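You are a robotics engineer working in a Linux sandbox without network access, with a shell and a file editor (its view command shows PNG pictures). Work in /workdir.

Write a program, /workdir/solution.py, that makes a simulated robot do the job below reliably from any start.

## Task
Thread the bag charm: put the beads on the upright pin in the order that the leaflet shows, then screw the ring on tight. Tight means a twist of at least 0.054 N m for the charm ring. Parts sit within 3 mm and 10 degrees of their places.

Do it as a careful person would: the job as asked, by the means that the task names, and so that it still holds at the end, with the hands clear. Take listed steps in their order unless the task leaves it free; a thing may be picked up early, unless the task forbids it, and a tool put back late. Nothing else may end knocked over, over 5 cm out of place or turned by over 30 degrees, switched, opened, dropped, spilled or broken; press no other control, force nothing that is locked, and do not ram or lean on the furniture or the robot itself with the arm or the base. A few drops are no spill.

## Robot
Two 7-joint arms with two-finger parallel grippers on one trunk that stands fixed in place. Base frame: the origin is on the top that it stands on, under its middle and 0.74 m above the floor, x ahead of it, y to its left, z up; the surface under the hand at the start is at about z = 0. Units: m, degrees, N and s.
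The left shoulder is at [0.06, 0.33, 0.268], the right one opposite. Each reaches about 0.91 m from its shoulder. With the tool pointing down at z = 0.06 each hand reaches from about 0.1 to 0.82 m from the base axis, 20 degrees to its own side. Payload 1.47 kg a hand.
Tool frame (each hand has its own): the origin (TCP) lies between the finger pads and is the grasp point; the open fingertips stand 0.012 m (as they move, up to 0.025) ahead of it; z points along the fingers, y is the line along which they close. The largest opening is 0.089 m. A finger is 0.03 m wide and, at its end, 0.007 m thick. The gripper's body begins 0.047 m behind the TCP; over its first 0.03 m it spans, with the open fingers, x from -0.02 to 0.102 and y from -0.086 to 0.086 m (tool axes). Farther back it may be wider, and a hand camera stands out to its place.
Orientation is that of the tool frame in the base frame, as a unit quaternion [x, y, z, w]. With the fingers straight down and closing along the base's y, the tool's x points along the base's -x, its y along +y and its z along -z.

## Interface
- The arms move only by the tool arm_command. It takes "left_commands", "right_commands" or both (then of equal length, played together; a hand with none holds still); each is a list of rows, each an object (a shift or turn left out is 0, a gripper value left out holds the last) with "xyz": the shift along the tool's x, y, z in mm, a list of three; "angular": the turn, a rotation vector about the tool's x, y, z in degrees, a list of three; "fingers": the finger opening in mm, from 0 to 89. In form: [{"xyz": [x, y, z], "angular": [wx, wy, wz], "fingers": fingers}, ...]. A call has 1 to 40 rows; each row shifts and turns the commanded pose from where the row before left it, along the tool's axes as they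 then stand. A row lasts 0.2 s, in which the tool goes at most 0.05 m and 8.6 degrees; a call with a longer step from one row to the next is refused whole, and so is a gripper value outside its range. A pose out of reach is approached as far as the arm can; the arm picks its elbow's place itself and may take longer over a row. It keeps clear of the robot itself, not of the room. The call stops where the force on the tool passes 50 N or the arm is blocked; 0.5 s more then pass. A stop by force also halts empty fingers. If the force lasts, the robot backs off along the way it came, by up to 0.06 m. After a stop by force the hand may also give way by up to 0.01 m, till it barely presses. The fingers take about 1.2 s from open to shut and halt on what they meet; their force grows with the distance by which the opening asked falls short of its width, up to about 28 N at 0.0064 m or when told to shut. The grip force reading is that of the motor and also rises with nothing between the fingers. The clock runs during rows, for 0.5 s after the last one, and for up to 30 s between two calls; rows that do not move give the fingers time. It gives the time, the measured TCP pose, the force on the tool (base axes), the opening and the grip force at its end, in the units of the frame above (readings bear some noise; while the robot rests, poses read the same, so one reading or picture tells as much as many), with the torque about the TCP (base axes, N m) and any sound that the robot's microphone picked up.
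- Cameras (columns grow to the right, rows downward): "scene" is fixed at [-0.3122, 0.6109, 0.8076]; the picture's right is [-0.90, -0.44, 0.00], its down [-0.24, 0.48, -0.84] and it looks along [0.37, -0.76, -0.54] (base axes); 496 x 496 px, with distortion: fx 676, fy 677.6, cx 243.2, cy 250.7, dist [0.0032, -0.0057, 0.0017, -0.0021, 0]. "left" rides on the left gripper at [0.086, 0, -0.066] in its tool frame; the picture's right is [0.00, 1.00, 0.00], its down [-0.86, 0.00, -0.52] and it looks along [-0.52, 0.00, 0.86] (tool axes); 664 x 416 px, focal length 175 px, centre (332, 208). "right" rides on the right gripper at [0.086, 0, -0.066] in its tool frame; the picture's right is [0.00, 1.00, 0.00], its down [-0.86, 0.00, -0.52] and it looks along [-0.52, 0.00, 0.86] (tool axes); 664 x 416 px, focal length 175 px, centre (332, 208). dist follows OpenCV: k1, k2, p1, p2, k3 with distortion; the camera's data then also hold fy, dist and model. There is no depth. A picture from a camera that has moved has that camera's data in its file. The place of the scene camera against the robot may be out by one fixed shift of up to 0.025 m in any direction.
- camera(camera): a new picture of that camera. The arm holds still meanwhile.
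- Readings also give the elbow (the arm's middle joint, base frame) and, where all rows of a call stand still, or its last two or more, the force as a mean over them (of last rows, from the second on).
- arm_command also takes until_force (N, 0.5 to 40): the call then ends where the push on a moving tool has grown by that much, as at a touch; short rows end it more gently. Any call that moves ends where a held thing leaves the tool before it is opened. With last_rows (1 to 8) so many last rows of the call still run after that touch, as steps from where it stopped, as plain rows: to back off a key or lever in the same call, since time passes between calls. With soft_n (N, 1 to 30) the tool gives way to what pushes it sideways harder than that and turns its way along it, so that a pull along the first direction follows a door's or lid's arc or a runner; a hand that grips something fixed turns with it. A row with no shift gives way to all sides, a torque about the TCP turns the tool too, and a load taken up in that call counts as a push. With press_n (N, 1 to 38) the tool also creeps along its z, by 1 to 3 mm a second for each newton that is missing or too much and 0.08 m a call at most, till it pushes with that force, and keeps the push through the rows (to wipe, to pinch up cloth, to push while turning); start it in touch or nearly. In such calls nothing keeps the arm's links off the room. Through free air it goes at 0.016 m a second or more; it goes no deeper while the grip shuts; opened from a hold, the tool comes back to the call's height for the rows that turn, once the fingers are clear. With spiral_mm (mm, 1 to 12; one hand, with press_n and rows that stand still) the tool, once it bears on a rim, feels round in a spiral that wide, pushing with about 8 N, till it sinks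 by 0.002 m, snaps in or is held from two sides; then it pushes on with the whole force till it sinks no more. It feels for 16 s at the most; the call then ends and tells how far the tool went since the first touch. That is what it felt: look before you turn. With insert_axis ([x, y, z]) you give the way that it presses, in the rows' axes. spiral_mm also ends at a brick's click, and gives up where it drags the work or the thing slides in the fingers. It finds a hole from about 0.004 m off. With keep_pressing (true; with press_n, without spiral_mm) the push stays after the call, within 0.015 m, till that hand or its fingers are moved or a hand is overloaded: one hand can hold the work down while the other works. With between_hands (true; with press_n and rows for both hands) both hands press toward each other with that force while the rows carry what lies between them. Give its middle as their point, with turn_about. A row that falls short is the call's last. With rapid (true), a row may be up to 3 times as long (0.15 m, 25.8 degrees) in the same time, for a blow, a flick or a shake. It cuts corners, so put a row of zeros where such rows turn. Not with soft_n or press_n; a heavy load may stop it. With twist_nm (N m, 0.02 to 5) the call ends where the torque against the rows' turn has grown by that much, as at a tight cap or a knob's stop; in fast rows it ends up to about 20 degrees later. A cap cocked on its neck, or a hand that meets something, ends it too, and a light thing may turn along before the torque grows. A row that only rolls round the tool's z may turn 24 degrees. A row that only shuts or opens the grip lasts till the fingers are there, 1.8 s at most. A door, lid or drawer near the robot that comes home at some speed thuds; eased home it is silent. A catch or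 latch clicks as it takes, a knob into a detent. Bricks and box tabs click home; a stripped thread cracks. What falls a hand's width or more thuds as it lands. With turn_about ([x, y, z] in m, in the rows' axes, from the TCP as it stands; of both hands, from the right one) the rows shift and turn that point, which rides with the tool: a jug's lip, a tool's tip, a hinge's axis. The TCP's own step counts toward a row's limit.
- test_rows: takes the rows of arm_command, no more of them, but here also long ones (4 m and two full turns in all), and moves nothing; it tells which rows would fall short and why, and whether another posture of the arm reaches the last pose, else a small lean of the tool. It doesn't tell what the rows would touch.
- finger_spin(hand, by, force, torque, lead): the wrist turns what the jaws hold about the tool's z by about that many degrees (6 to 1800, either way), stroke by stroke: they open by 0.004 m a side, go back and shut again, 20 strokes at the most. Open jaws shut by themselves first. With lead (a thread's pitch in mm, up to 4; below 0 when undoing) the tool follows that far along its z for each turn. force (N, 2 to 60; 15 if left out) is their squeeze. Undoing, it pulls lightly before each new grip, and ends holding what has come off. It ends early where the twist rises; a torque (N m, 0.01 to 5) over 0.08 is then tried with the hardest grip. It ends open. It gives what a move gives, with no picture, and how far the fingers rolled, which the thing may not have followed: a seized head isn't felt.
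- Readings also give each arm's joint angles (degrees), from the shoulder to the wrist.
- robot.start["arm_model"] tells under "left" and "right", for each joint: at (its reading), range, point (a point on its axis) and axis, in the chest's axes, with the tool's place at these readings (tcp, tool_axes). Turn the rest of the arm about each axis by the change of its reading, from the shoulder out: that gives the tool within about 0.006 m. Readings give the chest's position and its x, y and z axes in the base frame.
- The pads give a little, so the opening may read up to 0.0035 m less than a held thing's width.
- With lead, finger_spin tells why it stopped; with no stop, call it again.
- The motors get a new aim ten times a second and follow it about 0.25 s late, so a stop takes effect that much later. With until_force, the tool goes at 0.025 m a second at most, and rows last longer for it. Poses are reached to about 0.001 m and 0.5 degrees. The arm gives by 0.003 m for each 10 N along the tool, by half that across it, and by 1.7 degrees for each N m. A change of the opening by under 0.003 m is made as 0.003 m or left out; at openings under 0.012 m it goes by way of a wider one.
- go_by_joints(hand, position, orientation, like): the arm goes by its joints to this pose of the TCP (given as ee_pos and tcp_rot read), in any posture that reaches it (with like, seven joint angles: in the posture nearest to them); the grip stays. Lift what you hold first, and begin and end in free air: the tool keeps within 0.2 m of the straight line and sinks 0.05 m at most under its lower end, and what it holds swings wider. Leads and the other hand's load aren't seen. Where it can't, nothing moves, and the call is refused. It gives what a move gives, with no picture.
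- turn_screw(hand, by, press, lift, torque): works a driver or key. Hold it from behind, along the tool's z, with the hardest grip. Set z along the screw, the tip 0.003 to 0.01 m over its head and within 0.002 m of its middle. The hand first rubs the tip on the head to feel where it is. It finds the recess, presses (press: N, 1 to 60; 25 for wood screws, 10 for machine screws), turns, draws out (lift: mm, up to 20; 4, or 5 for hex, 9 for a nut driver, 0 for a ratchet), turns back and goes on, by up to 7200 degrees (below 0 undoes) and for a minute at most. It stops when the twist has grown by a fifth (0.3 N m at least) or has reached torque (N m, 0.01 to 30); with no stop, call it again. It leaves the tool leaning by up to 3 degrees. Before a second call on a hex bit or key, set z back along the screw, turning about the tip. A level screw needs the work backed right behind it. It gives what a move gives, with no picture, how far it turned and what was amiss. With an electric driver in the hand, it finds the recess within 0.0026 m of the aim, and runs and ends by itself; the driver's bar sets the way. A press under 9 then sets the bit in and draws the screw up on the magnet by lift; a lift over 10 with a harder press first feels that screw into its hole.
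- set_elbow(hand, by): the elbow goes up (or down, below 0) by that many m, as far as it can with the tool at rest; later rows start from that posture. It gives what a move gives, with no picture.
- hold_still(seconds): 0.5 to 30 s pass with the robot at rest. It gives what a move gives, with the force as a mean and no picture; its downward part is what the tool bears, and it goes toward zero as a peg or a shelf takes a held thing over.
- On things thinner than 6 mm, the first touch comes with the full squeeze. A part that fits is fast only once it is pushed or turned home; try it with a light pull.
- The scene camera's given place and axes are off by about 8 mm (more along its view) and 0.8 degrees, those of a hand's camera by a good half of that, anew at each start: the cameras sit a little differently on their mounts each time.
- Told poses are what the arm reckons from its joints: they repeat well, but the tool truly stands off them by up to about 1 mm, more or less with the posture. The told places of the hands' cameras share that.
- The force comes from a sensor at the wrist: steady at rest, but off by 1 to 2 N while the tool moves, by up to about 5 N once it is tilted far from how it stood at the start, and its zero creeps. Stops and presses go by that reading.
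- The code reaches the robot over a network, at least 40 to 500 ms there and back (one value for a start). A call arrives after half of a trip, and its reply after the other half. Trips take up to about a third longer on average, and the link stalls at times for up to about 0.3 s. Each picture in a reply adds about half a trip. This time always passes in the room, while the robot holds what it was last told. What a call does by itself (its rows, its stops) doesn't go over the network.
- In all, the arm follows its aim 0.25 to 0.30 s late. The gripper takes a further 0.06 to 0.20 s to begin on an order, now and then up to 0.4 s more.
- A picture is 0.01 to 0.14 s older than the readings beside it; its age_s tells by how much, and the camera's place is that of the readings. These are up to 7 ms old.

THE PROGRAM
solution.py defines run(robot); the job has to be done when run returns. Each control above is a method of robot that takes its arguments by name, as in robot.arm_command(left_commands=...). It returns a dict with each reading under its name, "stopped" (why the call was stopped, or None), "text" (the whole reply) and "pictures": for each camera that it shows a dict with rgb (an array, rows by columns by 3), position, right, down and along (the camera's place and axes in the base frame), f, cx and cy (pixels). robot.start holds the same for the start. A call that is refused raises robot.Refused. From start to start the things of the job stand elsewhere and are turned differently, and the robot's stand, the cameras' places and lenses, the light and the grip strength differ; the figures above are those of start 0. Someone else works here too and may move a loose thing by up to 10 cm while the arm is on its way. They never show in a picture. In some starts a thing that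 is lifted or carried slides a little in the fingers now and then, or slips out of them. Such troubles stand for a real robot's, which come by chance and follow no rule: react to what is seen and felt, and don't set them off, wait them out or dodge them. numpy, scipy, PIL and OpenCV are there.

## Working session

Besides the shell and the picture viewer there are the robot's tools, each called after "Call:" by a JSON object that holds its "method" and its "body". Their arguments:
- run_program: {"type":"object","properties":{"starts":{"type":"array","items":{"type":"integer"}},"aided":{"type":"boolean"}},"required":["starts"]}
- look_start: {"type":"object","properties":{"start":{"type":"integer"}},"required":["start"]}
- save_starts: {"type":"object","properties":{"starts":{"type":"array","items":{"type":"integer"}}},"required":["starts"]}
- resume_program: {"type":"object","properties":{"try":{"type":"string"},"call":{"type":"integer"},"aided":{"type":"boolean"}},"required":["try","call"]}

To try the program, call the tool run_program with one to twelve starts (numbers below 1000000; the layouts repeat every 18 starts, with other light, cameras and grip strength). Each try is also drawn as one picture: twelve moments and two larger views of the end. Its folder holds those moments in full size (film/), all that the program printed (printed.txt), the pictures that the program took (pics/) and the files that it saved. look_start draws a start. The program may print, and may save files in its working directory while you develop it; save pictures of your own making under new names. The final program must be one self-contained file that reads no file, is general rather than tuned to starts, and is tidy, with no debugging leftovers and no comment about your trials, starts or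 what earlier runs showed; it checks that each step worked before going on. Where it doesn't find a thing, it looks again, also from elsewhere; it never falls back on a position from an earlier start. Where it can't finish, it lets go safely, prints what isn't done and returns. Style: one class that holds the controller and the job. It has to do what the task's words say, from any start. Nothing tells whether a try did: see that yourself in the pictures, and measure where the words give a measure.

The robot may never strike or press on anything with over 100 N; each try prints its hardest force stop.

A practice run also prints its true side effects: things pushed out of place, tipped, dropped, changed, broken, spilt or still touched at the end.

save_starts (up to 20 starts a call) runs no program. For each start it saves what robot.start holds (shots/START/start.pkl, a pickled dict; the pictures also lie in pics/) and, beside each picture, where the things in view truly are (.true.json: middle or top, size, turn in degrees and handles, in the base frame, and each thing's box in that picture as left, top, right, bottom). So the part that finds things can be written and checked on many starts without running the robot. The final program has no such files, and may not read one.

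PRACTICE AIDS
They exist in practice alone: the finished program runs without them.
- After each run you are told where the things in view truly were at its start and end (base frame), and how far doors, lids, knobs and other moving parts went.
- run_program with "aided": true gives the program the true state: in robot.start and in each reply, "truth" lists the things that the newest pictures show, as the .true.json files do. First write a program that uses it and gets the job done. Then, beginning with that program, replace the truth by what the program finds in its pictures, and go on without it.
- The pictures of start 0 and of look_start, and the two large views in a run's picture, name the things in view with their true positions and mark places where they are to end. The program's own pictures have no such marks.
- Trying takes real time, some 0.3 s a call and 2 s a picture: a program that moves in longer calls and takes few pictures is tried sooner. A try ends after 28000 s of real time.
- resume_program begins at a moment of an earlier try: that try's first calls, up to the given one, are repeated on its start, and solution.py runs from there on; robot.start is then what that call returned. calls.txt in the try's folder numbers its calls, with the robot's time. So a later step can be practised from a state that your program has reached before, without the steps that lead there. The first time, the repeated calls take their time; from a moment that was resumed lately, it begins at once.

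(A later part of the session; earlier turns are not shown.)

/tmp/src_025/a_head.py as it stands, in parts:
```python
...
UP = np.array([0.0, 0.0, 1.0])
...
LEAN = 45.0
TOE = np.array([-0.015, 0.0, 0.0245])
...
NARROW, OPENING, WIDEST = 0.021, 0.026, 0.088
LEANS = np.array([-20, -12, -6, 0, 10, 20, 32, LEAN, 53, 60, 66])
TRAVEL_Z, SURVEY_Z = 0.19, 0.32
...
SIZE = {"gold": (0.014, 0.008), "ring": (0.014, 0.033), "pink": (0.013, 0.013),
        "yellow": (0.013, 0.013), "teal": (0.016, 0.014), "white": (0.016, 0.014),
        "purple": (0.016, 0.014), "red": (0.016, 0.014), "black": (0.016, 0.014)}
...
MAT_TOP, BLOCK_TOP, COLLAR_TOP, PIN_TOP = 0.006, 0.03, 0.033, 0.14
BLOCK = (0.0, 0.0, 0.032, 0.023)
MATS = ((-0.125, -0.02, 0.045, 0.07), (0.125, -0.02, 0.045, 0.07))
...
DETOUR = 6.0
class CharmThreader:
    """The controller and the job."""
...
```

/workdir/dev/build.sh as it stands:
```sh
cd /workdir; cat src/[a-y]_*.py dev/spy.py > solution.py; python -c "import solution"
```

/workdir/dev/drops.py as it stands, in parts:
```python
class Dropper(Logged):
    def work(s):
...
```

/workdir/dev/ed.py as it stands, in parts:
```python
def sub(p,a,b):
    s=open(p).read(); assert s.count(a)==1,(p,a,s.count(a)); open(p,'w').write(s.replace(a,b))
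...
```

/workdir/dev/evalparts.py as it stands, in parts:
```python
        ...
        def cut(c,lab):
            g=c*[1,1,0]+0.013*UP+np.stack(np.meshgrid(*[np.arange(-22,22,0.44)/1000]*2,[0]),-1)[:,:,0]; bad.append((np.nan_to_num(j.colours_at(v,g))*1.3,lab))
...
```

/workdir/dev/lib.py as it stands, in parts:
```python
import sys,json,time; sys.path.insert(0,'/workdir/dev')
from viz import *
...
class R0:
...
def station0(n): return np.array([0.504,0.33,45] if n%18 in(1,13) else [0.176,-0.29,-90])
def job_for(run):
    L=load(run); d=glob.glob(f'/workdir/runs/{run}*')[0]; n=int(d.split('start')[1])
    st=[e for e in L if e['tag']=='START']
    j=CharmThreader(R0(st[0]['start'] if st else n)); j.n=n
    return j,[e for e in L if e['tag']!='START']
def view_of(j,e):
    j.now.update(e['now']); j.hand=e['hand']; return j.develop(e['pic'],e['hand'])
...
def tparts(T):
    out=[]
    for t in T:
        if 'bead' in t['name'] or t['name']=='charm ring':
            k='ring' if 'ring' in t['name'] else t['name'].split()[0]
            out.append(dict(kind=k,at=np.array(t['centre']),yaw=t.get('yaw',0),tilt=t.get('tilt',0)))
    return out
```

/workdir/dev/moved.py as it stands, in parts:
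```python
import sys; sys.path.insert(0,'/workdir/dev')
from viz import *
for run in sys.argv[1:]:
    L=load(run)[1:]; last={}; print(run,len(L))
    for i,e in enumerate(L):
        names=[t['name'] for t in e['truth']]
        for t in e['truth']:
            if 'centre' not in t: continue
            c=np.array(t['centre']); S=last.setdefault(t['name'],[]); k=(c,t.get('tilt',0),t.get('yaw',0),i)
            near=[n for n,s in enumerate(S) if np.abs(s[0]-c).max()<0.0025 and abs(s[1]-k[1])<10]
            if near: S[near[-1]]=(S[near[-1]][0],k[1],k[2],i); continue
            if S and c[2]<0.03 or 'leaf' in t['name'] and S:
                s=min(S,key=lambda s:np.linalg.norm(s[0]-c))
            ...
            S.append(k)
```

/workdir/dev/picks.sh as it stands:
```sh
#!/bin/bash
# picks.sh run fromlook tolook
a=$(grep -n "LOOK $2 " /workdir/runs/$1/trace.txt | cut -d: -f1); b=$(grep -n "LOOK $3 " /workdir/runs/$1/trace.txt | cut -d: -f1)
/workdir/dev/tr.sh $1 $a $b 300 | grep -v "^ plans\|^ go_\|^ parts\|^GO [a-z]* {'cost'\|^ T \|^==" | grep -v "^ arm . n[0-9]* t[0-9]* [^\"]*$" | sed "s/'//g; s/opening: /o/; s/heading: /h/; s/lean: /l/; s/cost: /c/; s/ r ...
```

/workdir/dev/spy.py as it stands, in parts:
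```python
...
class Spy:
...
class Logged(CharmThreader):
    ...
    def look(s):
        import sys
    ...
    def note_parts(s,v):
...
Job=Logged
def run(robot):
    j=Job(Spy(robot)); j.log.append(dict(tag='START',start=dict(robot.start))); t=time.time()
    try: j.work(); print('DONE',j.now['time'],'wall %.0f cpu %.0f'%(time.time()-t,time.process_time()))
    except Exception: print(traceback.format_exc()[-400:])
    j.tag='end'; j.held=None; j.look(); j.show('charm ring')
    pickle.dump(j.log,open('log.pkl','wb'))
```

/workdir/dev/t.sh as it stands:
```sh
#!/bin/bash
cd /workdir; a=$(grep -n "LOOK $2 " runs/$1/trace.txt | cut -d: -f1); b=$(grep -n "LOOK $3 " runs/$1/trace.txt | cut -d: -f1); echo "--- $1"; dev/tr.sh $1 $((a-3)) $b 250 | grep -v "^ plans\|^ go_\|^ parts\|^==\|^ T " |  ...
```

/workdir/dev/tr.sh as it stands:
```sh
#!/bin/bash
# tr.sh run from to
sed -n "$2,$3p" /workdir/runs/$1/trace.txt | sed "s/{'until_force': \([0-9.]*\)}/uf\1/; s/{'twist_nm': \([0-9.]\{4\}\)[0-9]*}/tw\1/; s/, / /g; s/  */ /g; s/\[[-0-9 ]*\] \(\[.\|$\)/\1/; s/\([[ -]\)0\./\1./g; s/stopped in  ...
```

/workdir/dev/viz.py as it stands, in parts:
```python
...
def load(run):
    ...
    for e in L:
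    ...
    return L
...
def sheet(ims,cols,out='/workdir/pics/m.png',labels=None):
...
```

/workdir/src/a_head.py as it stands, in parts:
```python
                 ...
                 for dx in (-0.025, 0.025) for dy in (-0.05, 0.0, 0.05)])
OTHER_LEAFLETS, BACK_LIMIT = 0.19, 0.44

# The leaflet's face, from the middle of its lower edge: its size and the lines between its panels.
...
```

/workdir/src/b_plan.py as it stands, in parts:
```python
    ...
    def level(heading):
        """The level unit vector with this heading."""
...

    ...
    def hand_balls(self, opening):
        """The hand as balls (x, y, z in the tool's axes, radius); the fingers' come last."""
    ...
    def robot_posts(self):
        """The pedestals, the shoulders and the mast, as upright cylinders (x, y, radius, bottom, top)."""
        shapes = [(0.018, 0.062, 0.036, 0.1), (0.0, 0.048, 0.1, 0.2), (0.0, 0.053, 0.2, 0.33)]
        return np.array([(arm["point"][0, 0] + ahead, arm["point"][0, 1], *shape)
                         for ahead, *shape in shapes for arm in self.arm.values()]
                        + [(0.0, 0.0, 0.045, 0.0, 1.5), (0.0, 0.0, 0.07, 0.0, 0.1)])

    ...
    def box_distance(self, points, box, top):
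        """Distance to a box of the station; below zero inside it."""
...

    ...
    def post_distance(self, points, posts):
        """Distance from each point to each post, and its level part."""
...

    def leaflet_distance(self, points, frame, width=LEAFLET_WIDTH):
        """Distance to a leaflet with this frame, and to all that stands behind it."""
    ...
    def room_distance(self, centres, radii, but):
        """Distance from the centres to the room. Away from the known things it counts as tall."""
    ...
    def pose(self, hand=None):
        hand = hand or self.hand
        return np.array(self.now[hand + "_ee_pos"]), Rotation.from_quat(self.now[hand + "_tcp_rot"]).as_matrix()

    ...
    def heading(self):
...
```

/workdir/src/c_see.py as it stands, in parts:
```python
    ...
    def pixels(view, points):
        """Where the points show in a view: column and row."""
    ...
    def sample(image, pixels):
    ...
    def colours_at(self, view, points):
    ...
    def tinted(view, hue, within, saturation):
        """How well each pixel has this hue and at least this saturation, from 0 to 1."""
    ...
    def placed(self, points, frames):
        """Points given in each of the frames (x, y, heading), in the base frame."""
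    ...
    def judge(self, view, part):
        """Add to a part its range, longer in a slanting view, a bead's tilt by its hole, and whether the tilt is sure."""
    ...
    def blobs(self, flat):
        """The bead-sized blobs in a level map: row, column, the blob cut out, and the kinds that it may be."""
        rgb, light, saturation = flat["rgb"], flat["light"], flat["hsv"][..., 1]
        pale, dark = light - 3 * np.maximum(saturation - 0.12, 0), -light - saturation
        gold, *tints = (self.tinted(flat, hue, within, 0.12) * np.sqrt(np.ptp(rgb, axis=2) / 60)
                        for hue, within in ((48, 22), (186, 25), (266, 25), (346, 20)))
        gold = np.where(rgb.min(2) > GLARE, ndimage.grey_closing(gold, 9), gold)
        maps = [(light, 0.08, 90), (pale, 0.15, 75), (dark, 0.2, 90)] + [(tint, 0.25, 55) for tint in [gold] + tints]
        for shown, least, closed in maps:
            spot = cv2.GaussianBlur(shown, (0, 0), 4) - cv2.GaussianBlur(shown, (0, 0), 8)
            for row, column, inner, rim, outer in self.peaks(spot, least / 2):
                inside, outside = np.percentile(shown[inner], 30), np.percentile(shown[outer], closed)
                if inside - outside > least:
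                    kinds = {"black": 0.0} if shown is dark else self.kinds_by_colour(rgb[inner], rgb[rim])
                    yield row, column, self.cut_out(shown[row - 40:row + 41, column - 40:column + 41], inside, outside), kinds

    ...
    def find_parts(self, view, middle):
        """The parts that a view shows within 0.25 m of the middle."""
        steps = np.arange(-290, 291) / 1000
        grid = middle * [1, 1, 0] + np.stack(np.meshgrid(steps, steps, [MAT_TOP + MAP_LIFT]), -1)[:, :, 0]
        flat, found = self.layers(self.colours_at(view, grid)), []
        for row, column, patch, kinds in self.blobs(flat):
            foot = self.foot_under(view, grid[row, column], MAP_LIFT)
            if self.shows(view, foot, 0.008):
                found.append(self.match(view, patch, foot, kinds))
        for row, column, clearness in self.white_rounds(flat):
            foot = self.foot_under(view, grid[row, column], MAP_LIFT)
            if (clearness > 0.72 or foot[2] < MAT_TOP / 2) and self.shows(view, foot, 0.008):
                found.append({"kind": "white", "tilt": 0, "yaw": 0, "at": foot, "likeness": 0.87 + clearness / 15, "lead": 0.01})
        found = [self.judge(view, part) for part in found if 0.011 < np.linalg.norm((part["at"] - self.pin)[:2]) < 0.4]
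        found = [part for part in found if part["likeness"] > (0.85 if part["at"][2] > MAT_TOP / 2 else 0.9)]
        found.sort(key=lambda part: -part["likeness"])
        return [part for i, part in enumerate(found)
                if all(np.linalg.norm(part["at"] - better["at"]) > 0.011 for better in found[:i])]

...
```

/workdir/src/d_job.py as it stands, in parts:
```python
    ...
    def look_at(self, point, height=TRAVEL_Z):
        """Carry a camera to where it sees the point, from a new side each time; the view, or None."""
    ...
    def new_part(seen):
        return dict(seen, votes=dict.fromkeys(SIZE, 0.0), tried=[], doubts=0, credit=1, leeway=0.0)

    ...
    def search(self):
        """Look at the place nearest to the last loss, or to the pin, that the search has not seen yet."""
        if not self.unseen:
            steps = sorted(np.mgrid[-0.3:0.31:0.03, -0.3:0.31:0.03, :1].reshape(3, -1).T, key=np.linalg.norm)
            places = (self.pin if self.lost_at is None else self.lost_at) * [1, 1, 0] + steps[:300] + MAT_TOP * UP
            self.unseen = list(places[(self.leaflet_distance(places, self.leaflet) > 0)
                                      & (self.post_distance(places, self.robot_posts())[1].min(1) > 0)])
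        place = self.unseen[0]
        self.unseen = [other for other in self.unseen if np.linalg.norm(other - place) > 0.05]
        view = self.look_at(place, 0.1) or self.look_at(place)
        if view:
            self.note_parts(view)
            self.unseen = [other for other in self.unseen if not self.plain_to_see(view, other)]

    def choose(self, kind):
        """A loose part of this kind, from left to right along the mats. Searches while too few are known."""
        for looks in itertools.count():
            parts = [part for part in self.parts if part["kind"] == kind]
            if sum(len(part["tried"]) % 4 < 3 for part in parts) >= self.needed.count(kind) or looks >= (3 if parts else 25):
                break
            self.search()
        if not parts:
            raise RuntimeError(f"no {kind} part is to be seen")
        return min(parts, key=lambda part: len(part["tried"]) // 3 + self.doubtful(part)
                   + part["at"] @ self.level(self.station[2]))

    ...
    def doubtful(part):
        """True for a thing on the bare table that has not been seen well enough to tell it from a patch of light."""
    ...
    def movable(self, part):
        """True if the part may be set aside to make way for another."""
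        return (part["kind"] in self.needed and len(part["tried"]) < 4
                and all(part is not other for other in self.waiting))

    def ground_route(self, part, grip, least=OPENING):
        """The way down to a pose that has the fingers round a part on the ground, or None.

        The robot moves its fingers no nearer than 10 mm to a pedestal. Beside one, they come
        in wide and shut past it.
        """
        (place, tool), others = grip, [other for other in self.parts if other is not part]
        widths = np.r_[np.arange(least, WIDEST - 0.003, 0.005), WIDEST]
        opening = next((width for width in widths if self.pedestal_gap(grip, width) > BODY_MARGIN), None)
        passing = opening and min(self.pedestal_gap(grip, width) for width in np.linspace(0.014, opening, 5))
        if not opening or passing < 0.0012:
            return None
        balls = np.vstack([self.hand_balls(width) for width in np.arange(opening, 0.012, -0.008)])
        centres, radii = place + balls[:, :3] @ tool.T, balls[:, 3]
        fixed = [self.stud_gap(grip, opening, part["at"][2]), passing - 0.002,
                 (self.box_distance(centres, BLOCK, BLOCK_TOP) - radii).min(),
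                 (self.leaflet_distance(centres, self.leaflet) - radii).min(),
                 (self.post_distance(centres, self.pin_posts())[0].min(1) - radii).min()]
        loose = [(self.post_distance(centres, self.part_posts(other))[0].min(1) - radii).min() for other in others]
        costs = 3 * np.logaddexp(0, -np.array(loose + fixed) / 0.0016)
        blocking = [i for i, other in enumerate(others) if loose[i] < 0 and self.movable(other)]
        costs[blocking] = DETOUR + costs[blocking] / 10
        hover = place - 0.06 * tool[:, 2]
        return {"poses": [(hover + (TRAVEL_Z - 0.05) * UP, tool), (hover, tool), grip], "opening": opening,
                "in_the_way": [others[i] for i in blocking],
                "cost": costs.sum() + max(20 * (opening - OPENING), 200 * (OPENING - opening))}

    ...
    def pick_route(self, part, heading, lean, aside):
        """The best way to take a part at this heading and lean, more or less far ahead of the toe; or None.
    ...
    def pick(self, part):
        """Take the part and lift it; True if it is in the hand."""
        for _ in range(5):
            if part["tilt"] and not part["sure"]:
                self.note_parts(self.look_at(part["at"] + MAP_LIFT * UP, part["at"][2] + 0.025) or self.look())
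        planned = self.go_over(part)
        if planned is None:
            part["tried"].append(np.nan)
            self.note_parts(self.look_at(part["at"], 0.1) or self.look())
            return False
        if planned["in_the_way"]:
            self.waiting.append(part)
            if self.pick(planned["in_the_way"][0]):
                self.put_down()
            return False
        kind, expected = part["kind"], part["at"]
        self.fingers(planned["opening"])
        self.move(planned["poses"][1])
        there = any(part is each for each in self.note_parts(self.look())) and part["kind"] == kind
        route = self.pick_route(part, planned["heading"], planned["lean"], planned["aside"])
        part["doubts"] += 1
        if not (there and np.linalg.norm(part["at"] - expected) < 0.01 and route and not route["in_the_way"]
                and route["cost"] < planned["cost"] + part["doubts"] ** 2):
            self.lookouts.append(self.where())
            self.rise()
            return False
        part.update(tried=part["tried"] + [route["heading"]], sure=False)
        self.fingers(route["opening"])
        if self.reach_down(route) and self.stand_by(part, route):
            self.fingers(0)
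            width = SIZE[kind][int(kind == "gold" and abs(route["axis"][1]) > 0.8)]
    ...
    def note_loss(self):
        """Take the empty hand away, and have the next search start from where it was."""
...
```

View /workdir/pics/m.png

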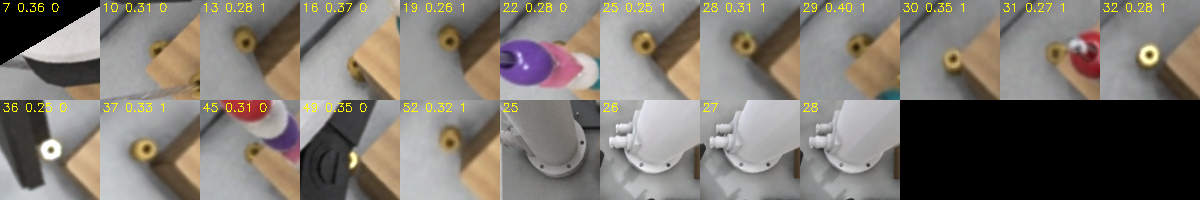

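```bash
cd /workdir && cat > /tmp/d.py <<'EOF'
import sys; sys.path.insert(0,'/workdir/dev')
from lib import *
for f in sorted(glob.glob('/workdir/runs/02[456]*/log.pkl')):
    run=f.split('/')[-2]; L=pickle.load(open(f,'rb'))[1:]; row=[]; prev=None
    for i,e in enumerate(L):
        if not e['tag'].startswith('sight') or not e['truth']: continue
        if i+1<len(L) and L[i+1]['tag'].startswith('sight'): continue
        h=e['hand']; p=np.array(e['now'][h+'_ee_pos']); R=Rotation.from_quat(e['now'][h+'_tcp_rot']).as_matrix(); toe=p+R@TOE
        T=min(tparts(e['truth']),key=lambda t:np.linalg.norm(t['at']-toe))
        d=(T['at']-toe)*1000; fw=R[:,2]*[1,1,0]; fw/=np.linalg.norm(fw)
        if np.linalg.norm(d)<25: row.append('%s%+.0f%+.0f%s'%(T['kind'][:2],d@fw,d[2]-SIZE[T['kind']][1]*500+1,'t%d'%T['tilt'] if T['tilt'] else ''))
    print(run[:3]+run[9:].rjust(3),' '.join(row),open(f.replace('log.pkl','printed.txt')).read().count('SLIP')*' SLIP')
EOF
python /tmp/d.py; for r in 026_start8 026_start9 026_start10 026_start31 026_start17 025_start15 025_start1; do for n in $(grep -n "^SLIP" runs/$r/trace.txt | cut -d: -f1); do echo $r; dev/tr.sh $r $((n-2)) $((n-1)) 150 | sed 's/ Tz [^ ]*//'; done; done
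```

```text
024 11 go+1-0t1 te+4-1t1 wh-0-1 pi-1+0t1  SLIP
024 14 go+1-1t1 te+3+0t1 wh+0-0 pi+2-0 pu+1-0 wh-0-1 re+1-1 go+0+0 ri-0-0 
024 15 go-0-1t1 te+1-2t1 wh-1-1 pi+0-1 pu-0-0 wh+0-0t1 re-1+0t1 go-0-1t1 ri+1-1  SLIP
024  7 go+1-1t180 ri-2-0  SLIP
025  1 go+1-1 te+1-1 wh+1-1t1 pi-1-1 pu+0-1 wh-1-1 re+0-1 go+0+0 ri+1-1  SLIP
025 11 go+1-1t2 te+3+1 wh-0-0 pi+0-1 pu+1-1 wh-1+0 re+1-0 go+0-0 ri-0-1 
025 12 go+0+1t1 te+2+1 wh+0-0 pi-0-0 pu-1-1 wh+0-0 re-0+0 go-0+0t1 ri+2-1 
025 15 go+1-1 te+2-1t2 wh-3+1t4 pi-1+0 pu+0-0t1 wh-1-1 re+2-0 go-1-1 go-0-2t2 ri-0-1  SLIP
025 16 go+0-0 te+3+0t1 wh-1-1 pi-1-0 pu+0-0 wh-1-1 re+0-1 go+0-1 ri+0-1 
025  2 go+1-1 te+1-0 wh-0-0 pi+0-1 pu+0-0 wh+1+0 re+2-0 go+1+0t1 ri-0-1 
026 10 go-0-1 te+1+0 te-1-0 wh-1-1t1 pi+1-0t1 pu-0-1 wh+0-0 re+0-2 go+1-1 ri-1-0  SLIP
026 17 go+0-1t2 te+1+0 wh-1-1t1 pi-2-1t5 pu-1-1 wh-2-0t1 re-1-2 go-0-2 ri+2-1  SLIP
026 18 go+1+0 te+2+0t1 wh-1-0t1 pi+1-0 pu+0-0t1 wh-1-1 re-0+0 go-0-1t1 ri-1+0 
026 21 go+1-0t2 te+2-0t1 wh-0-1 pi+0-1t1 pu-0-1 wh+2-1 re+0-1 go+0-1 ri+0-1 
026 22 go+1-1t1 te-0-0 wh-0-1 pi-0-0t1 pu+1-1 wh+1-1 re+1-1 go+0-0 ri-0-1 
026 23 go+0-1t2 te+4+0t1 wh-2-0t1 pi+2+0 pu-1-0 wh+2-0 re-0-0 go+0-1 ri+0-0t1 
026 24 go+0-1 te+1-1 wh+0-1t1 pi+0-1 pu-0-2t1 wh+2+0 re+2-0 go+0-1t1 ri+2+0 
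026 31 go+0-0 te+0-1 wh+0+0 pi+3+0t1 pu+0+0 wh+1+1 re-1-1  SLIP
026  8 go-0-0 te+1+0t1 te-0-0  SLIP SLIP
026  9 go+1+0  SLIP
026_start8
 arm r n3 t165 [.2423 -.2865 .1881] F [1.0 .7 -.7] w .0152 
 arm r n4 t167 [.1819 -.2944 .1829] F [1.0 .6 -.4] w .0 ['heard: thud' 'stopped in row 4 (right hand): the held thing left the tool
026_start8
GO left {'heading': 599.711 'cost': .0} 2.0s
 arm l n5 t563 [.2334 -.2567 .1407] F [1.3 -.1 .0] w .0 ['heard: thud' 'stopped in row 5 (left hand): the held thing left the tool
026_start9
 go_ r n0 t151 [.2139 -.4054 .2498] F [.0 -.1 -.5] w .0148 
 go_ r n0 t152 [.2176 -.3999 .2498] F [.1 .1 -.8] w .0 ['heard: thud thud' 'stopped (right hand): the held thing left the tool
026_start10
 T charm pin [.176 -.29 .073] -90.0 0
 arm r n3 t204 [.1627 -.224 .1878] F [.0 .7 -.6] w .0 ['heard: thud' 'stopped in row 3 (right hand): the held thing left the tool
026_start31
GO left {'heading': 75.38 'cost': .0} 1.8s
 arm l n5 t54 [.4565 .2825 .1422] F [.0 .0 .2] w .0 ['heard: thud' 'stopped in row 5 (left hand): the held thing left the tool
026_start17
 arm r n19 uf2.5 t131 [.18 -.2923 .1592] F [.8 -.5 -3.2] w .0132 ["TOUCH@7
 arm r n25 uf2.5 t135 [.1908 -.299 .1596] F [.6 -.5 -3.3] w .0 ['stopped in row 18 (right hand): the held thing left the tool
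025_start15
 LOOK 29 sight gold
 arm r n4 t788 [.2394 -.3114 .1388] F [.0 -.2 .1] w .0 ['heard: thud' 'stopped in row 4 (right hand): the held thing left the tool
025_start1
 arm l n19 uf2.5 t76 [.5046 .3347 .1592] F [-1.3 -.3 .3] w .0132 
 arm l n3 t76 [.5047 .335 .1648] F [-1.1 -.3 .2] w .0 ['stopped in row 1 (left hand): the held thing left the tool
```

```bash
cd /workdir && python dev/moved.py 026_start9 | cut -c1-110; dev/picks.sh 026_start9 8 26 | head -48
```

```text
026_start9 82
  look 7 -> 8 look_at teal teal round bead [ 116 -406   13] -> [ 156 -337    7] 90
  look 7 -> 8 look_at teal pink square bead [ 214 -445   13] -> [ 218 -446   13] 0
  look 7 -> 8 look_at teal white round bead [ 150 -397   13] -> [ 226 -497    8] 137
  look 10 -> 11 look_at teal gold flat bead [  94 -437   10] -> [ 131 -402   10] 0
L8  CHOSE [ .1565 -.3382 . ] 0 0 {teal: 8.1}
GO left None .0s
GO right {o.088 c42.692 h150.0 l45.0 aside: .02
r n1 88.0 t192 [.1941 -.3829 .2101] F [-.4 .1 -.8] w .0872 
L9  CHOSE [ .1567 -.3365 . ] 90 0 {teal: 30.4}
l n17 uf5 t208 [.1318 -.2064 .0532] F [-.5 .3 .4] w .0256 
L10 r n1 26.0 t219 [.071 -.4434 .2178] F [-.5 -.6 -.1] w .026 
r n17 uf5 t226 [.0724 -.4426 .0537] F [-.5 -.6 .0] w .026 
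L11 r n17 uf5 t241 [.2116 -.4628 .0523] F [-.5 .0 -.5] w .026 
L12 GO right None .0s
GO right None .2s
r n9 uf5 t263 [.2345 -.4494 .1281] F [-.3 .2 -.8] w .026 
L13  CHOSE [ .1564 -.3374 . ] 90.0 -32.72982377102593 {teal: 50.2}
GO right None .0s
GO right None .2s
l n9 uf5 t287 [.1966 -.2068 .1292] F [-.5 .0 -.1] w .0256 
L14  CHOSE [ .1564 -.3374 . ] 90.0 -32.72982377102593 {teal: 50.2}
GO left None .0s
GO left None .2s
r n9 uf5 t315 [.0651 -.4386 .128] F [-.2 -.2 .0] w .026 
L15 r n9 uf5 t323 [.1208 -.5787 .1285] F [-.6 -.5 -.3] w .026 
L16 r n9 uf5 t334 [.2947 -.5329 .1285] F [-.4 -.1 -.1] w .026 
L17 l n9 uf5 t350 [.2598 -.3423 .1287] F [-.6 -.1 -.5] w .0256 
L18  CHOSE [ .1558 -.3375 . ] 90.0 -30.94865091220922 {teal: 61.4}
GO left None .0s
GO left None .2s
l n9 uf5 t377 [.1078 -.2153 .1297] F [-.2 -.4 -.1] w .0256 
L19  CHOSE [ .1558 -.3375 . ] 90.0 -30.94865091220922 {teal: 61.4}
GO left None .0s
GO left None .2s
r n9 uf5 t404 [.1332 -.4723 .1284] F [.2 .2 -.2] w .026 
L20  CHOSE [ .1558 -.3375 . ] 90.0 -30.94865091220922 {teal: 65.4}
GO right None .0s
GO right {o.066 c43.347 h-10.949 l-20.0 aside: -.02
r n1 66.0 t429 [.1819 -.3628 .2245] F [.4 .4 -.4] w .066 
L21  CHOSE [ .152 -.3365 . ] 90.0 -39.63829351696753 {teal: 69.6}
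GO right None .0s
GO right None .1s
l n9 uf5 t470 [.2706 -.2789 .1284] F [.1 -.4 -.2] w .0256 
L22  CHOSE [ .1562 -.338 . ] 90.0 -39.63829351696753 {teal: 74.1}
GO left None .0s
GO left None .2s
l n9 uf5 t496 [.1681 -.2019 .1285] F [-.2 -.3 -.1] w .0256 
L23 r n1 26.0 t510 [.2848 -.4763 .218] F [-.2 -.1 -.6] w .026 
r n10 uf5 t514 [.284 -.4757 .1275] F [-.2 .1 -.2] w .026 
L24 l n10 uf5 t528 [.2489 -.1945 .1274] F [-.4 -.3 -.2] w .0256 
L25 r n9 uf5 t542 [-.056 -.4472 .1274] F [.2 .2 .0] w .026 
L26 
```

```bash
cd /workdir && cat > /tmp/d.py <<'EOF'
import sys; sys.path.insert(0,'/workdir/dev')
from lib import *
ims=[]
for run in('026_start8','026_start31'):
    j,L=job_for(run); j.station=L[-1]['station']; j.leaflet=L[-1]['leaflet']
    y0=-0.2 if run.endswith('8') else 0.3
    g=np.stack(np.meshgrid(np.arange(1.0 if y0>0 else 0.7,-0.15 if y0<0 else 0.0,-0.002),np.arange(y0+0.62,y0-0.62,-0.002),[0.005],indexing='ij'),-1)[:,:,0]; best=np.full(g.shape[:2],9.); M=np.zeros(g.shape)
    for e in L[25 if y0<0 else 28:][:(3 if y0<0 else 30)]+L[:3]:
        v=view_of(j,e); d=v['position']-g; r=(d**2).sum(2)/d[...,2]+j.sample(v['blank'],j.pixels(v,g)); c=j.colours_at(v,g); ok=np.nan_to_num(r,nan=99)<best; M[ok]=c[ok]; best[ok]=r[ok]
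    M=np.ascontiguousarray(np.nan_to_num(M)*1.2)
    if y0<0: cv2.circle(M,(int((y0+0.62-0.127)/0.002),int((0.7-0.443)/0.002)),12,(255,0,0),1)
    ims.append(M)
sheet(ims,2)
EOF
python /tmp/d.py; dev/t.sh 026_start9 7 8 22 | tail -19 | head -14
```

```text
 LOOK 7 pick teal
r n1 26.0 t129 [.1381 -.4559 .0769] F [-.6 -.4 -.5] w .0256 
r n3 t130 [.1294 -.4358 .0556] F [-.3 -.1 -.3] w .0256 
r n10 uf4 t133 [.1217 -.4189 .0344] F [-.7 -.3 .0] w .0256 ["TOUCH@10
r n14 uf3 t134 [.1217 -.4189 .0344] F [-.7 -.3 -.2] w .0256 ["TOUCH@3
r n4 t136 [.121 -.4162 .0347] F [-.1 .0 -.7] w .0256 
r n4 t137 [.1202 -.4176 .0353] F [-.5 -.2 -.6] w .0256 
r n4 t138 [.1208 -.4166 .0348] F [-.7 -.2 -.5] w .0256 
r n1 0 t140 [.1209 -.4166 .0352] F [-.4 -.3 .9] w .0152 
r n2 t141 [.1218 -.4177 .0394] F [-.3 .2 -.9] w .0152 
r n4 t143 [.1286 -.4316 .0425] F [-.5 .0 -.9] w .0152 
r n6 t144 [.1408 -.4576 .0705] F [-.8 .1 -.6] w .0152 
r n8 t147 [.1407 -.4581 .2185] F [-.6 -.4 -.6] w .0148 
SLIP
```

View /workdir/pics/m.png

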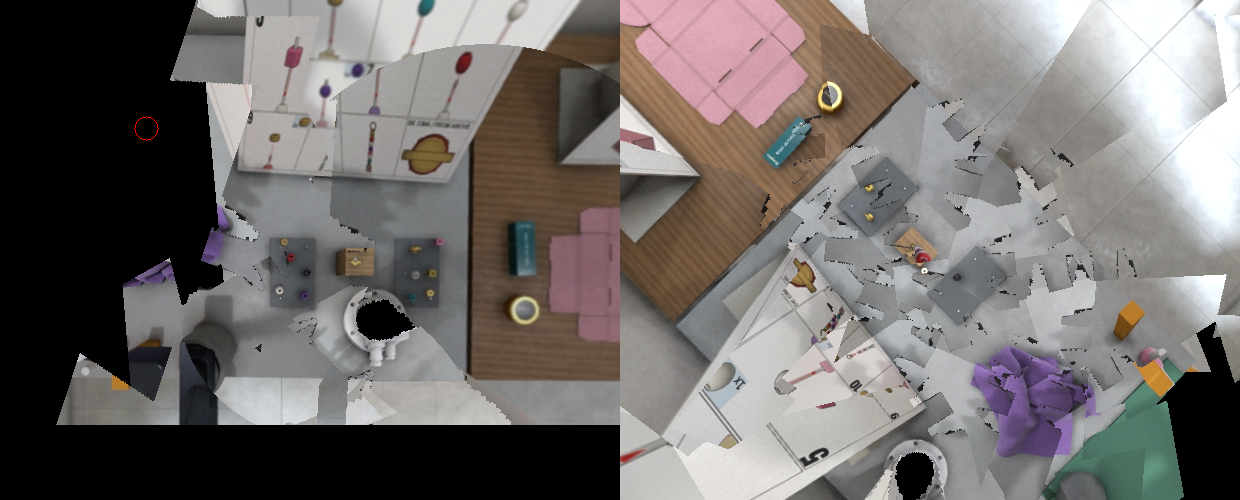

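```bash
cd /workdir && sed -n 1,12p dev/fallen.py | cut -c1-220; cat > dev/zone.py <<'EOF'
import sys; sys.path.insert(0,'/workdir/dev')
from lib import *
from multiprocessing import Pool
j=CharmThreader(R0(9)); j.station=station0(9); j.leaflet=np.array([0.30,-0.26,-88.]); j.needed=['teal']; j.stack_top=0.07
def free(p): return min([j.box_distance(p,b,1.0) for b in MATS+(BLOCK,)]+[np.hypot(p[0]-0.06,p[1]+0.33)-0.06])>0.0075
def hand_ok(route,part):
    balls=j.hand_balls(OPENING)
    return all((j.room_distance(pl+balls[:,:3]@t.T,balls[:,3],part)>balls[:,3]).all() for pl,t in route['poses'])
def one(p):
    if not free(p): return ' '
    part=j.new_part(dict(kind='teal',at=p,tilt=0,yaw=0,range=0.2,sure=True)); j.parts=[part]
    for ch,leans,step,asides,leeway,limit in (('.',[LEAN],10,[0],0,DETOUR),('2',LEANS,15,[0],0,17),('3',LEANS,15,[0],0.008,20),('a',LEANS,15,[-0.01,0.01,-0.02,0.02],0.008,22)):
        part['leeway']=leeway
        for lean in leans:
            for turn in range(0,360,step):
                for a in asides:
                    r=j.pick_route(part,turn,lean,a)
                    if r and r['cost']<limit and hand_ok(r,part): return ch
    return '#'
if __name__=='__main__':
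    xs=np.arange(0.225,0.06,-0.008); ys=np.arange(-0.218,-0.366,-0.008)
    R=Pool(2).map(one,[np.array([x,y,0]) for x in xs for y in ys],4)
    for i,x in enumerate(xs): print('%.3f'%x,' '.join(R[i*len(ys):(i+1)*len(ys)]))
EOF
export OMP_NUM_THREADS=1 OPENBLAS_NUM_THREADS=1; time python dev/zone.py
```

```text
exec(open('/workdir/dev/routes.py').read().split("if __name__")[0])
def case(i):
    g=np.random.default_rng(i); n=int(g.choice([0,2,3,4,5,6,7,8,9,10,11,12,14,16,1,13])); j=job0(n)
    k=int(g.integers(9)); kind=ORDER[k]
    for kk in ORDER[:k+1]:
        ps=[p for p in j.parts if p['kind']==kk]
        if ps: p=min(ps,key=lambda p:p['at']@j.level(j.station[2])); j.parts=[q for q in j.parts if q is not p]
    j.stack_top+=sum(SIZE[x][1] for x in ORDER[:k]); j.needed=ORDER[k:]
    tilt={'gold':[0,0,0,90],'ring':[104],'pink':[0,90,90]}.get(kind,[0,43,67,90]); tilt=tilt[g.integers(len(tilt))]
    while True:
        at=j.pin*[1,1,0]+np.r_[g.normal(size=2)*0.075,0]; at[2]=j.ground_at(at)
        d=j.leaflet_distance(at+0.007*UP,j.leaflet)
0.225 . . . . . . . . . . . . . . . . . . .
0.217 . . . . . 2 2 2 2 2 2 2 2 2 . . . . .
0.209 . . . . . 2 2 3 3 3 3 3 2 2 . . . . .
0.201 . . . . .                   . . . . .
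0.193 . . . . 2                   2 . . . .
0.185 . . . 2 2                   3 2 . . .
0.177 . . . 2 2                   3 2 . . .
0.169 . . . 2 2                   3 2 . . .
0.161 . . . 2 2                   # 3 . 2 2
0.153 . . . . .                   # # 2 2 2
0.145 . . . . . 3 # # # # # # # # # # # a 2
0.137 . . . . . 3 3 # # # # # # # # # # a 3
0.129 . . . . . . 3 # # # # # # # # # # # #
0.121 . . . . . . a a # # #               #
0.113 . . . . . . a a #                    
0.105 . . . . . . 2 a                      
0.097 . . . . . 2 2                        
0.089 . . . . . 2 2                        
0.081 . . . . . 2                          
0.073 . . . . 2 a                          
0.065 . . . . 2 a                          
real	4m27.632s
user	8m43.075s
sys	0m0.129s
```

```bash
cd /workdir && python dev/moved.py 026_start21 | cut -c1-110; cat > /tmp/e.py <<'EOF'
exec(open('dev/ed.py').read())
sub(A,'''OTHER_LEAFLETS, BACK_LIMIT = 0.19, 0.44
''','''BENCH = (-0.05, 0.1, 0.45, 0.35)
OTHER_LEAFLETS, BACK_LIMIT = 0.19, 0.44
''')
sub(B,'''        """The pedestals, the shoulders and the mast, as upright cylinders (x, y, radius, bottom, top)."""
        shapes = [(0.018, 0.062, 0.036, 0.1), (0.0, 0.048, 0.1, 0.2), (0.0, 0.053, 0.2, 0.33)]
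''','''        """The pedestals, shoulders, flanges and the mast, as upright cylinders (x, y, radius, bottom, top)."""
        shapes = [(0.018, 0.062, 0.036, 0.1), (0.0, 0.048, 0.1, 0.2), (0.0, 0.053, 0.2, 0.33), (0.0, 0.06, -1, 0.012)]
''')
sub(C,'''        maps = [(light, 0.08, 90), (pale, 0.15, 75), (dark, 0.2, 90)] + [(tint, 0.25, 55) for tint in [gold] + tints]
''','''        gold_on_wood = self.tinted(flat, 47, 9, 0.3)
        maps = [(light, 0.08, 90), (pale, 0.15, 75), (dark, 0.2, 90)]
        maps += [(tint, 0.25, 55) for tint in [gold, gold_on_wood] + tints]
''')
sub(C,'''        found = [self.judge(view, part) for part in found if 0.011 < np.linalg.norm((part["at"] - self.pin)[:2]) < 0.4]
''','''        farthest = max(0.3, np.linalg.norm((middle - self.pin)[:2]) + 0.12)
        found = [self.judge(view, part) for part in found
                 if 0.011 < np.linalg.norm((part["at"] - self.pin)[:2]) < farthest]
''')
cut(D,'''            steps = sorted(np.mgrid''','''        place = self.unseen[0]''','''            x, y, dx, dy = BENCH
            grid = np.mgrid[x - dx:x + dx:0.03, y - dy:y + dy:0.03, MAT_TOP:MAT_TOP:1j].reshape(3, -1).T
            places, origin = self.placed(grid, self.station)[0], self.pin if self.lost_at is None else self.lost_at
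            places = places[(self.leaflet_distance(places, self.leaflet) > 0)
                            & (self.post_distance(places, self.robot_posts())[1].min(1) > 0)]
            self.unseen = sorted(places, key=lambda place: np.linalg.norm(place - origin))
''')
sub(D,'''        view = self.look_at(place, 0.1) or self.look_at(place)
''','''        view = self.look_at(place, 0.1) or self.look_at(place) or self.look_at(place, SURVEY_Z)
''')
sub(D,'''            if sum(len(part["tried"]) % 4 < 3 for part in parts) >= self.needed.count(kind) or looks >= (3 if parts else 25):
                break
''','''            promising = sum(part["failures"] % 4 < 3 for part in parts)
            if promising >= self.needed.count(kind) or looks >= (3 if parts else 60):
                break
''')
sub(D,'''key=lambda part: len(part["tried"]) // 3 + self.doubtful(part)''','''key=lambda part: part["failures"] // 3 + self.doubtful(part)''')
sub(D,'''tried=[], doubts=0, credit=1''','''tried=[], failures=0, missed=0, credit=1''')
sub(D,'''len(part["tried"]) < 4''','''part["failures"] < 5''')
sub(D,'''            part["tried"].append(np.nan)
''','''            part["failures"] += 1
''')
sub(D,'''        part["doubts"] += 1
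''','''        part.update(failures=part["failures"] + 1, missed=0 if there else part["missed"] + 1)
        self.parts = [other for other in self.parts if other["missed"] < 3]
''')
sub(D,'part["doubts"] ** 2','part["failures"] ** 2')
sub(D,'''(self.box_distance(centres, BLOCK, BLOCK_TOP) - radii).min(),''','''(self.box_distance(centres, BLOCK, BLOCK_TOP) - radii).min() - 0.002,''')
EOF
python /tmp/e.py; grep -n "place = self.unseen" -B8 -A3 src/d_job.py | head -16; export OMP_NUM_THREADS=1 OPENBLAS_NUM_THREADS=1; cat > /tmp/d.py <<'EOF'
import sys; sys.path.insert(0,'/workdir/dev')
from lib import *
j,L=job_for('026_start31'); j.station=L[-1]['station']; j.leaflet=L[-1]['leaflet']; c=np.array([0.457,0.313,0])
for i in (13,19,25,28,29,30,31,32,37,52):
    v=view_of(j,L[i]); j.stack_top=L[i]['stack']
    print(i,[(p['kind'],p['tilt'],round(float(p['likeness']),2),np.round(1000*(p['at']-c))) for p in j.find_parts(v,v['position']+0.06*j.level(j.heading())) if np.linalg.norm(p['at'][:2]-c[:2])<0.03])
EOF
python /tmp/d.py;  python dev/evalparts.py 025_start16 025_start15 025_start11 025_start12 025_start2 025_start1 024_start11 024_start7 020_start6 020_start14 019_start13 017_start3 | grep -v "^  [ptwry][a-z]* *n\|lying"
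```

```text
026_start21 35
  look 14 -> 15 pick pink pink square bead [ 217 -426   13] -> [ 188 -418   13] 0
105-        """Look at the place nearest to the last loss, or to the pin, that the search has not seen yet."""
106-        if not self.unseen:
107-            x, y, dx, dy = BENCH
108-            grid = np.mgrid[x - dx:x + dx:0.03, y - dy:y + dy:0.03, MAT_TOP:MAT_TOP:1j].reshape(3, -1).T
109-            places, origin = self.placed(grid, self.station)[0], self.pin if self.lost_at is None else self.lost_at
110-            places = places[(self.leaflet_distance(places, self.leaflet) > 0)
111-                            & (self.post_distance(places, self.robot_posts())[1].min(1) > 0)]
112-            self.unseen = sorted(places, key=lambda place: np.linalg.norm(place - origin))
113:        place = self.unseen[0]
114-        self.unseen = [other for other in self.unseen if np.linalg.norm(other - place) > 0.05]
115-        view = self.look_at(place, 0.1) or self.look_at(place) or self.look_at(place, SURVEY_Z)
116-        if view:
13 [('gold', 0, 0.98, array([-1., -1.,  0.]))]
19 [('gold', 0, 0.96, array([ 0., -2.,  0.]))]
25 [('gold', 0, 0.96, array([-1., -1.,  0.]))]
28 [('gold', 0, 0.97, array([ 1., -1.,  0.]))]
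29 [('gold', 90, 0.92, array([ 1., -1.,  0.]))]
30 [('gold', 90, 0.95, array([0., 3., 0.]))]
31 [('gold', 90, 0.93, array([1., 1., 0.]))]
32 [('gold', 0, 0.97, array([1., 1., 0.]))]
37 [('gold', 0, 0.98, array([ 2., -1.,  0.]))]
52 [('gold', 0, 0.95, array([-1., -1.,  0.]))]
range 0.22 {'miss black': 2, 'T yellow': 3, 'FP white': 2}
  gold   n 49 like 0.92/0.99 err 0.6/2.6 tilt 5/20 depth 0.151/0.236 lead 0.008
range 0.3 {'T white': 1, 'FP black': 2, 'FP purple': 1, 'FP white': 1, 'miss black': 1}
  gold   n 21 like 0.97/0.98 err 0.8/2.1 tilt 6/15 depth 0.076/0.150 lead 0.008
range 0.45 {'FP black': 3, 'FP white': 7, 'miss black': 1, 'FP teal': 1, 'FP gold': 1, 'X gold>white': 2}
range 2 {'FP gold': 15, 'FP red': 1, 'FP white': 7, 'FP pink': 1, 'X yellow>gold': 4, 'FP black': 1, 'X ring>gold': 3, 'X gold>white': 1}
```

```bash
cd /workdir && cat dev/drops.py | cut -c1-200; awk '$0 ~ /56[0-9]\.|57[0-2]\./' runs/026_start8/calls.txt | cut -c1-90 | head; grep -n "LOOK 28 " -B3 runs/026_start31/trace.txt | cut -c1-60; cat > dev/resume.py <<'EOF'

def run(robot):
    L=pickle.load(open('/workdir/runs/%s/log.pkl'%RUN,'rb')); spy=Spy(robot); spy.start=L[0]['start']
    j=Job(spy); j.log.append(L[0]); t=time.time(); j.now.update({k:v for k,v in robot.start.items() if k!='arm_model'}); j.station=L[-1]['station']; j.leaflet=L[-1]['leaflet']
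    order=['gold','teal','white','pink','purple','white','red','gold']; j.stack_top+=sum(SIZE[k][1] for k in order[:DONE]); j.hand=HAND; j.note_loss()
    def survey():
        for mat in j.placed(np.array(MATS)[:, :3] * [1, 1, 0], j.station)[0]: j.note_parts(j.look_at(mat + MAT_TOP * UP))
        return order[DONE:]
    j.survey=survey
    try: j.work(); print('DONE',j.now['time'],'wall %.0f cpu %.0f'%(time.time()-t,time.process_time()))
    except Exception: print(traceback.format_exc()[-200:])
    j.tag='end'; j.held=None; j.look(); pickle.dump(j.log,open('log.pkl','wb'))
EOF
sed -i 's/format_exc()\[-400:\]/format_exc()[-220:]/' dev/spy.py
```

```text
class Dropper(Logged):
    def work(s):
        s.survey(); b=s.station[1]>0
        s.drops=dict(DROPS[int(b)]); s.needed=[k for k in ['gold','teal','white','pink','purple','white','red','gold','ring'] if k in s.drops]; s.needed=list(dict.fromkeys(s.needed))+['white' if not b
        s.threaders=[hand for hand in HANDS if s.plans(hand,s.thread_routes("white"),OPENING)]
        while s.needed:
            try: s.put_on(s.needed[0])
            except RuntimeError as e: print(e)
            s.needed.pop(0); s.rise(); print()
            pickle.dump(s.log,open('log.pkl','wb'))
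    def thread(s):
        d=s.drops.pop(s.held['kind'],None)
        if d is None: return super().thread()
        spots=list(s.free_spots()) if d[0]=='mat' else s.placed(np.array(d[0],float),s.station)[0]
        routes=[{'cost':abs(l-d[1])/10,'poses':[s.stance(p+z*UP,h,l) for z in (0.2,0.025)]} for p in spots for h in range(0,360,20) for l in (d[1],d[1]+12)]
        r=s.go_to([s.hand],routes,OPENING)
        if r is None: print('[nodrop]'); return super().thread()
        s.move(r['poses'][1]); s.release(); print('[DROP]',end=' '); s.say('DROP'); s.shift(0.03*UP)
        raise InterruptedError
Job=Dropper
TABLE=[(x,y,0) for x in (-0.2,0.2) for y in (0,-0.04)]
DROPS=[{'teal':('mat',-25),'white':(TABLE,-25),'pink':('mat',-5),'red':('mat',-20)},{'gold':('mat',-18),'pink':(TABLE,-5),'purple':(TABLE,-25),'red':([(0.022,0,0.018),(-0.022,0,0.018)],20)}]
255 560.0 s arm_command
256 561.7 s go_by_joints
257 563.3 s arm_command
258 564.9 s arm_command
259 565.9 s arm_command
260 568.1 s arm_command
261 569.9 s arm_command
262 571.1 s arm_command
471-  go_ r n0  t596 [0.3272, 0.2489, 0.2184] F [-0.1, 0.1, 
472-GO right {'cost': 1.243} 2.9s
473-  arm r n10 {'until_force': 5} t600 [0.3278, 0.2472, 0.1
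474: LOOK 28 look_at gold
```

```bash
cd /workdir && sh dev/build.sh && cat dev/resume.py >> solution.py && echo "RUN,DONE,HAND='026_start8',2,'left'" >> solution.py; grep -n "^== gold" -B2 runs/026_start31/trace.txt | tail -3 | cut -c1-60; awk '$2>575 && $2<597' runs/026_start31/calls.txt | tr '\n' ';'
```

```text
464-  arm l n3  t589 [0.5025, 0.3228, 0.1499] F [0.1, 0.1, 0
465-  arm l n4  t590 [0.5022, 0.3225, 0.2181] F [0.0, 0.3, 0
466:== gold
305 575.3 s arm_command;306 577.8 s arm_command;307 579.3 s arm_command;308 582.1 s arm_command;309 583.4 s arm_command;310 584.5 s arm_command;311 586.3 s arm_command;312 587.6 s arm_command;313 588.9 s arm_command;314 590.4 s arm_command;315 593.4 s go_by_joints;316 595.5 s go_by_joints;
```

Call:
{"method": "resume_program", "body": {"try": "026_start8", "call": 257, "aided": true}}

```text
start 8: the program ran to its end; ended at 2908 s after 773 calls; force stops 3, the hardest at 54 N; side effects: none; picture: runs/027_start8/film.png
truly, at the start (base frame, m): gold flat bead middle [0.217, -0.146, 0.01], turned -84.0 degrees; teal round bead middle [0.109, -0.402, 0.013], turned -103.0 degrees; white round bead middle [0.122, -0.137, 0.013], turned -111.0 degrees; pink square bead middle [0.217, -0.453, 0.013], turned -98.0 degrees; purple round bead middle [0.113, -0.185, 0.013], turned -105.0 degrees; white round bead middle [0.153, -0.408, 0.013], turned -81.0 degrees; red round bead middle [0.186, -0.159, 0.013], turned -92.0 degrees; gold flat bead middle [0.117, -0.438, 0.01], turned -86.0 degrees; charm ring middle [0.202, -0.404, 0.022], turned -93.0 degrees; bag charm leaflet middle [0.445, -0.269, 0.133], turned -93.0 degrees; pink gift box right front ear middle [0.047, -0.776, 0.002], turned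 to -0.0 degrees (shut 90.0, open 0.0); powder compact middle [0.086, -0.62, 0.009], turned -90.0 degrees; pink gift box wall top middle [0.156, -0.743, 0.002], turned to -0.0 degrees (shut 90.0, open 0.0); pink gift box inner wall middle [0.156, -0.713, 0.002], turned to -0.0 degrees (shut 90.0, open 0.0); pink gift box front wall middle [0.156, -0.774, 0.002], turned to -0.0 degrees (shut 90.0, open 0.0); pink gift box right side middle [0.047, -0.868, 0.002], turned to -0.0 degrees (shut 90.0, open 0.0)
truly, at the end (base frame, m): gold flat bead middle [0.176, -0.291, 0.037], turned -120.0 degrees; teal round bead middle [0.176, -0.29, 0.048], turned 56.0 degrees; white round bead middle [0.443, 0.127, 0.007], turned -47.0 degrees; pink square bead middle [0.176, -0.29, 0.076], turned 0.0 degrees; purple round bead middle [0.176, -0.29, 0.089], turned -84.0 degrees; white round bead middle [0.176, -0.291, 0.062], turned -33.0 degrees; red round bead middle [0.185, -0.158, 0.013], turned -91.0 degrees; charm ring middle [0.202, -0.404, 0.022], turned -93.0 degrees; black round bead middle [0.156, -0.19, 0.013], turned -90.0 degrees; pink gift box right front ear middle [0.047, -0.776, 0.002], turned to -0.0 degrees (shut 90.0, open 0.0); bag charm leaflet middle [0.445, -0.269, 0.133], turned -93.0 degrees; powder compact middle [0.086, -0.62, 0.009], turned -90.0 degrees; pink gift box right side middle [0.047, -0.868, 0.002], turned to -0.0 degrees (shut 90.0, open 0.0); charm pin middle [0.176, -0.29, 0.073], turned -90.0 degrees; pink gift box inner wall middle [0.156, -0.713, 0.002], turned to -0.0 degrees (shut 90.0, open 0.0); pink gift box wall top middle [0.156, -0.743, 0.002], turned to -0.0 degrees (shut 90.0, open 0.0)
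truly, parts that move: pink gift box right front ear turns from 90 (shut) to 0 (open) degrees: -0 at the start, -0 to -0 on the way, -0 at the end; pink gift box wall top turns from 90 (shut) to 0 (open) degrees: -0 at the start, -0 to -0 on the way, -0 at the end; pink gift box inner wall turns from 90 (shut) to 0 (open) degrees: -0 at the start, -0 to -0 on the way, -0 at the end; pink gift box front wall turns from 90 (shut) to 0 (open) degrees: -0 at the start, -0 to -0 on the way, -0 at the end; pink gift box right side turns from 90 (shut) to 0 (open) degrees: -0 at the start, -0 to -0 on the way, -0 at the end; pink gift box left front ear turns from 90 (shut) to 0 (open) degrees: -0 at the start, -0 to -0 on the way, -0 at the end; pink gift box right back ear turns from 90 (shut) to 0 (open) degrees: 0 at the start, 0 to 0 on the way, 0 at the end; pink gift box left side turns from 90 (shut) to 0 (open) degrees: -0 at the start, -0 to -0 on the way, -0 at the end
[search white 3] white r 1 ; pink r 1 ; purple l 1 ; [search white 17] [no white m0 t0/?] [search white 3] [no white m0 t0/?] [search white 1] [no white m0 t0/0] [no white m0 t0/0] [no white m0 t0/0] [search white 1] [no white m0 t0/?] [no white m0 t90/? x5] [no white m0 t90/? x5] [no white m0 t90/? x5] [no white m0 t0/?] [no white m0 t0/?] [no white m0 t0/?] [no white m0 t0/?] [no white m0 t90/? x5] [no white m0 t0/?] [no white m0 t0/?] [no white m0 t0/?] [no white m0 t0/?] [no white m0 t90/? x5] [no white m6 t90/? x5] [no white m0 t0/?] [no white m0 t0/?] [no white m0 t0/?] [no white m0 t0/?] [no white m0 t0/?] [no white m0 t0/?] [no white m0 t0/?] [no white m0 t0/?] [no white m0 t0/?] [no white m0 t90/? x5] [no white m0 t0/?] [no white m0 t0/0] [no white m0 t0/0] [no white m0 t0/0] [no white m0 t0/?]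 [no white m0 t0/0] [search white 3] [no white m0 t0/0] [no white m0 t0/0] [no white m0 t0/0] [no white m0 t0/0]  ~~~~~~~~~~~^^^^^^^^^^^^^^^^
  File "solution.py", line 1492, in put_on
    raise RuntimeError(f"the {kind} part could not be put on the pin")
RuntimeError: the white part could not be put on the pin
```

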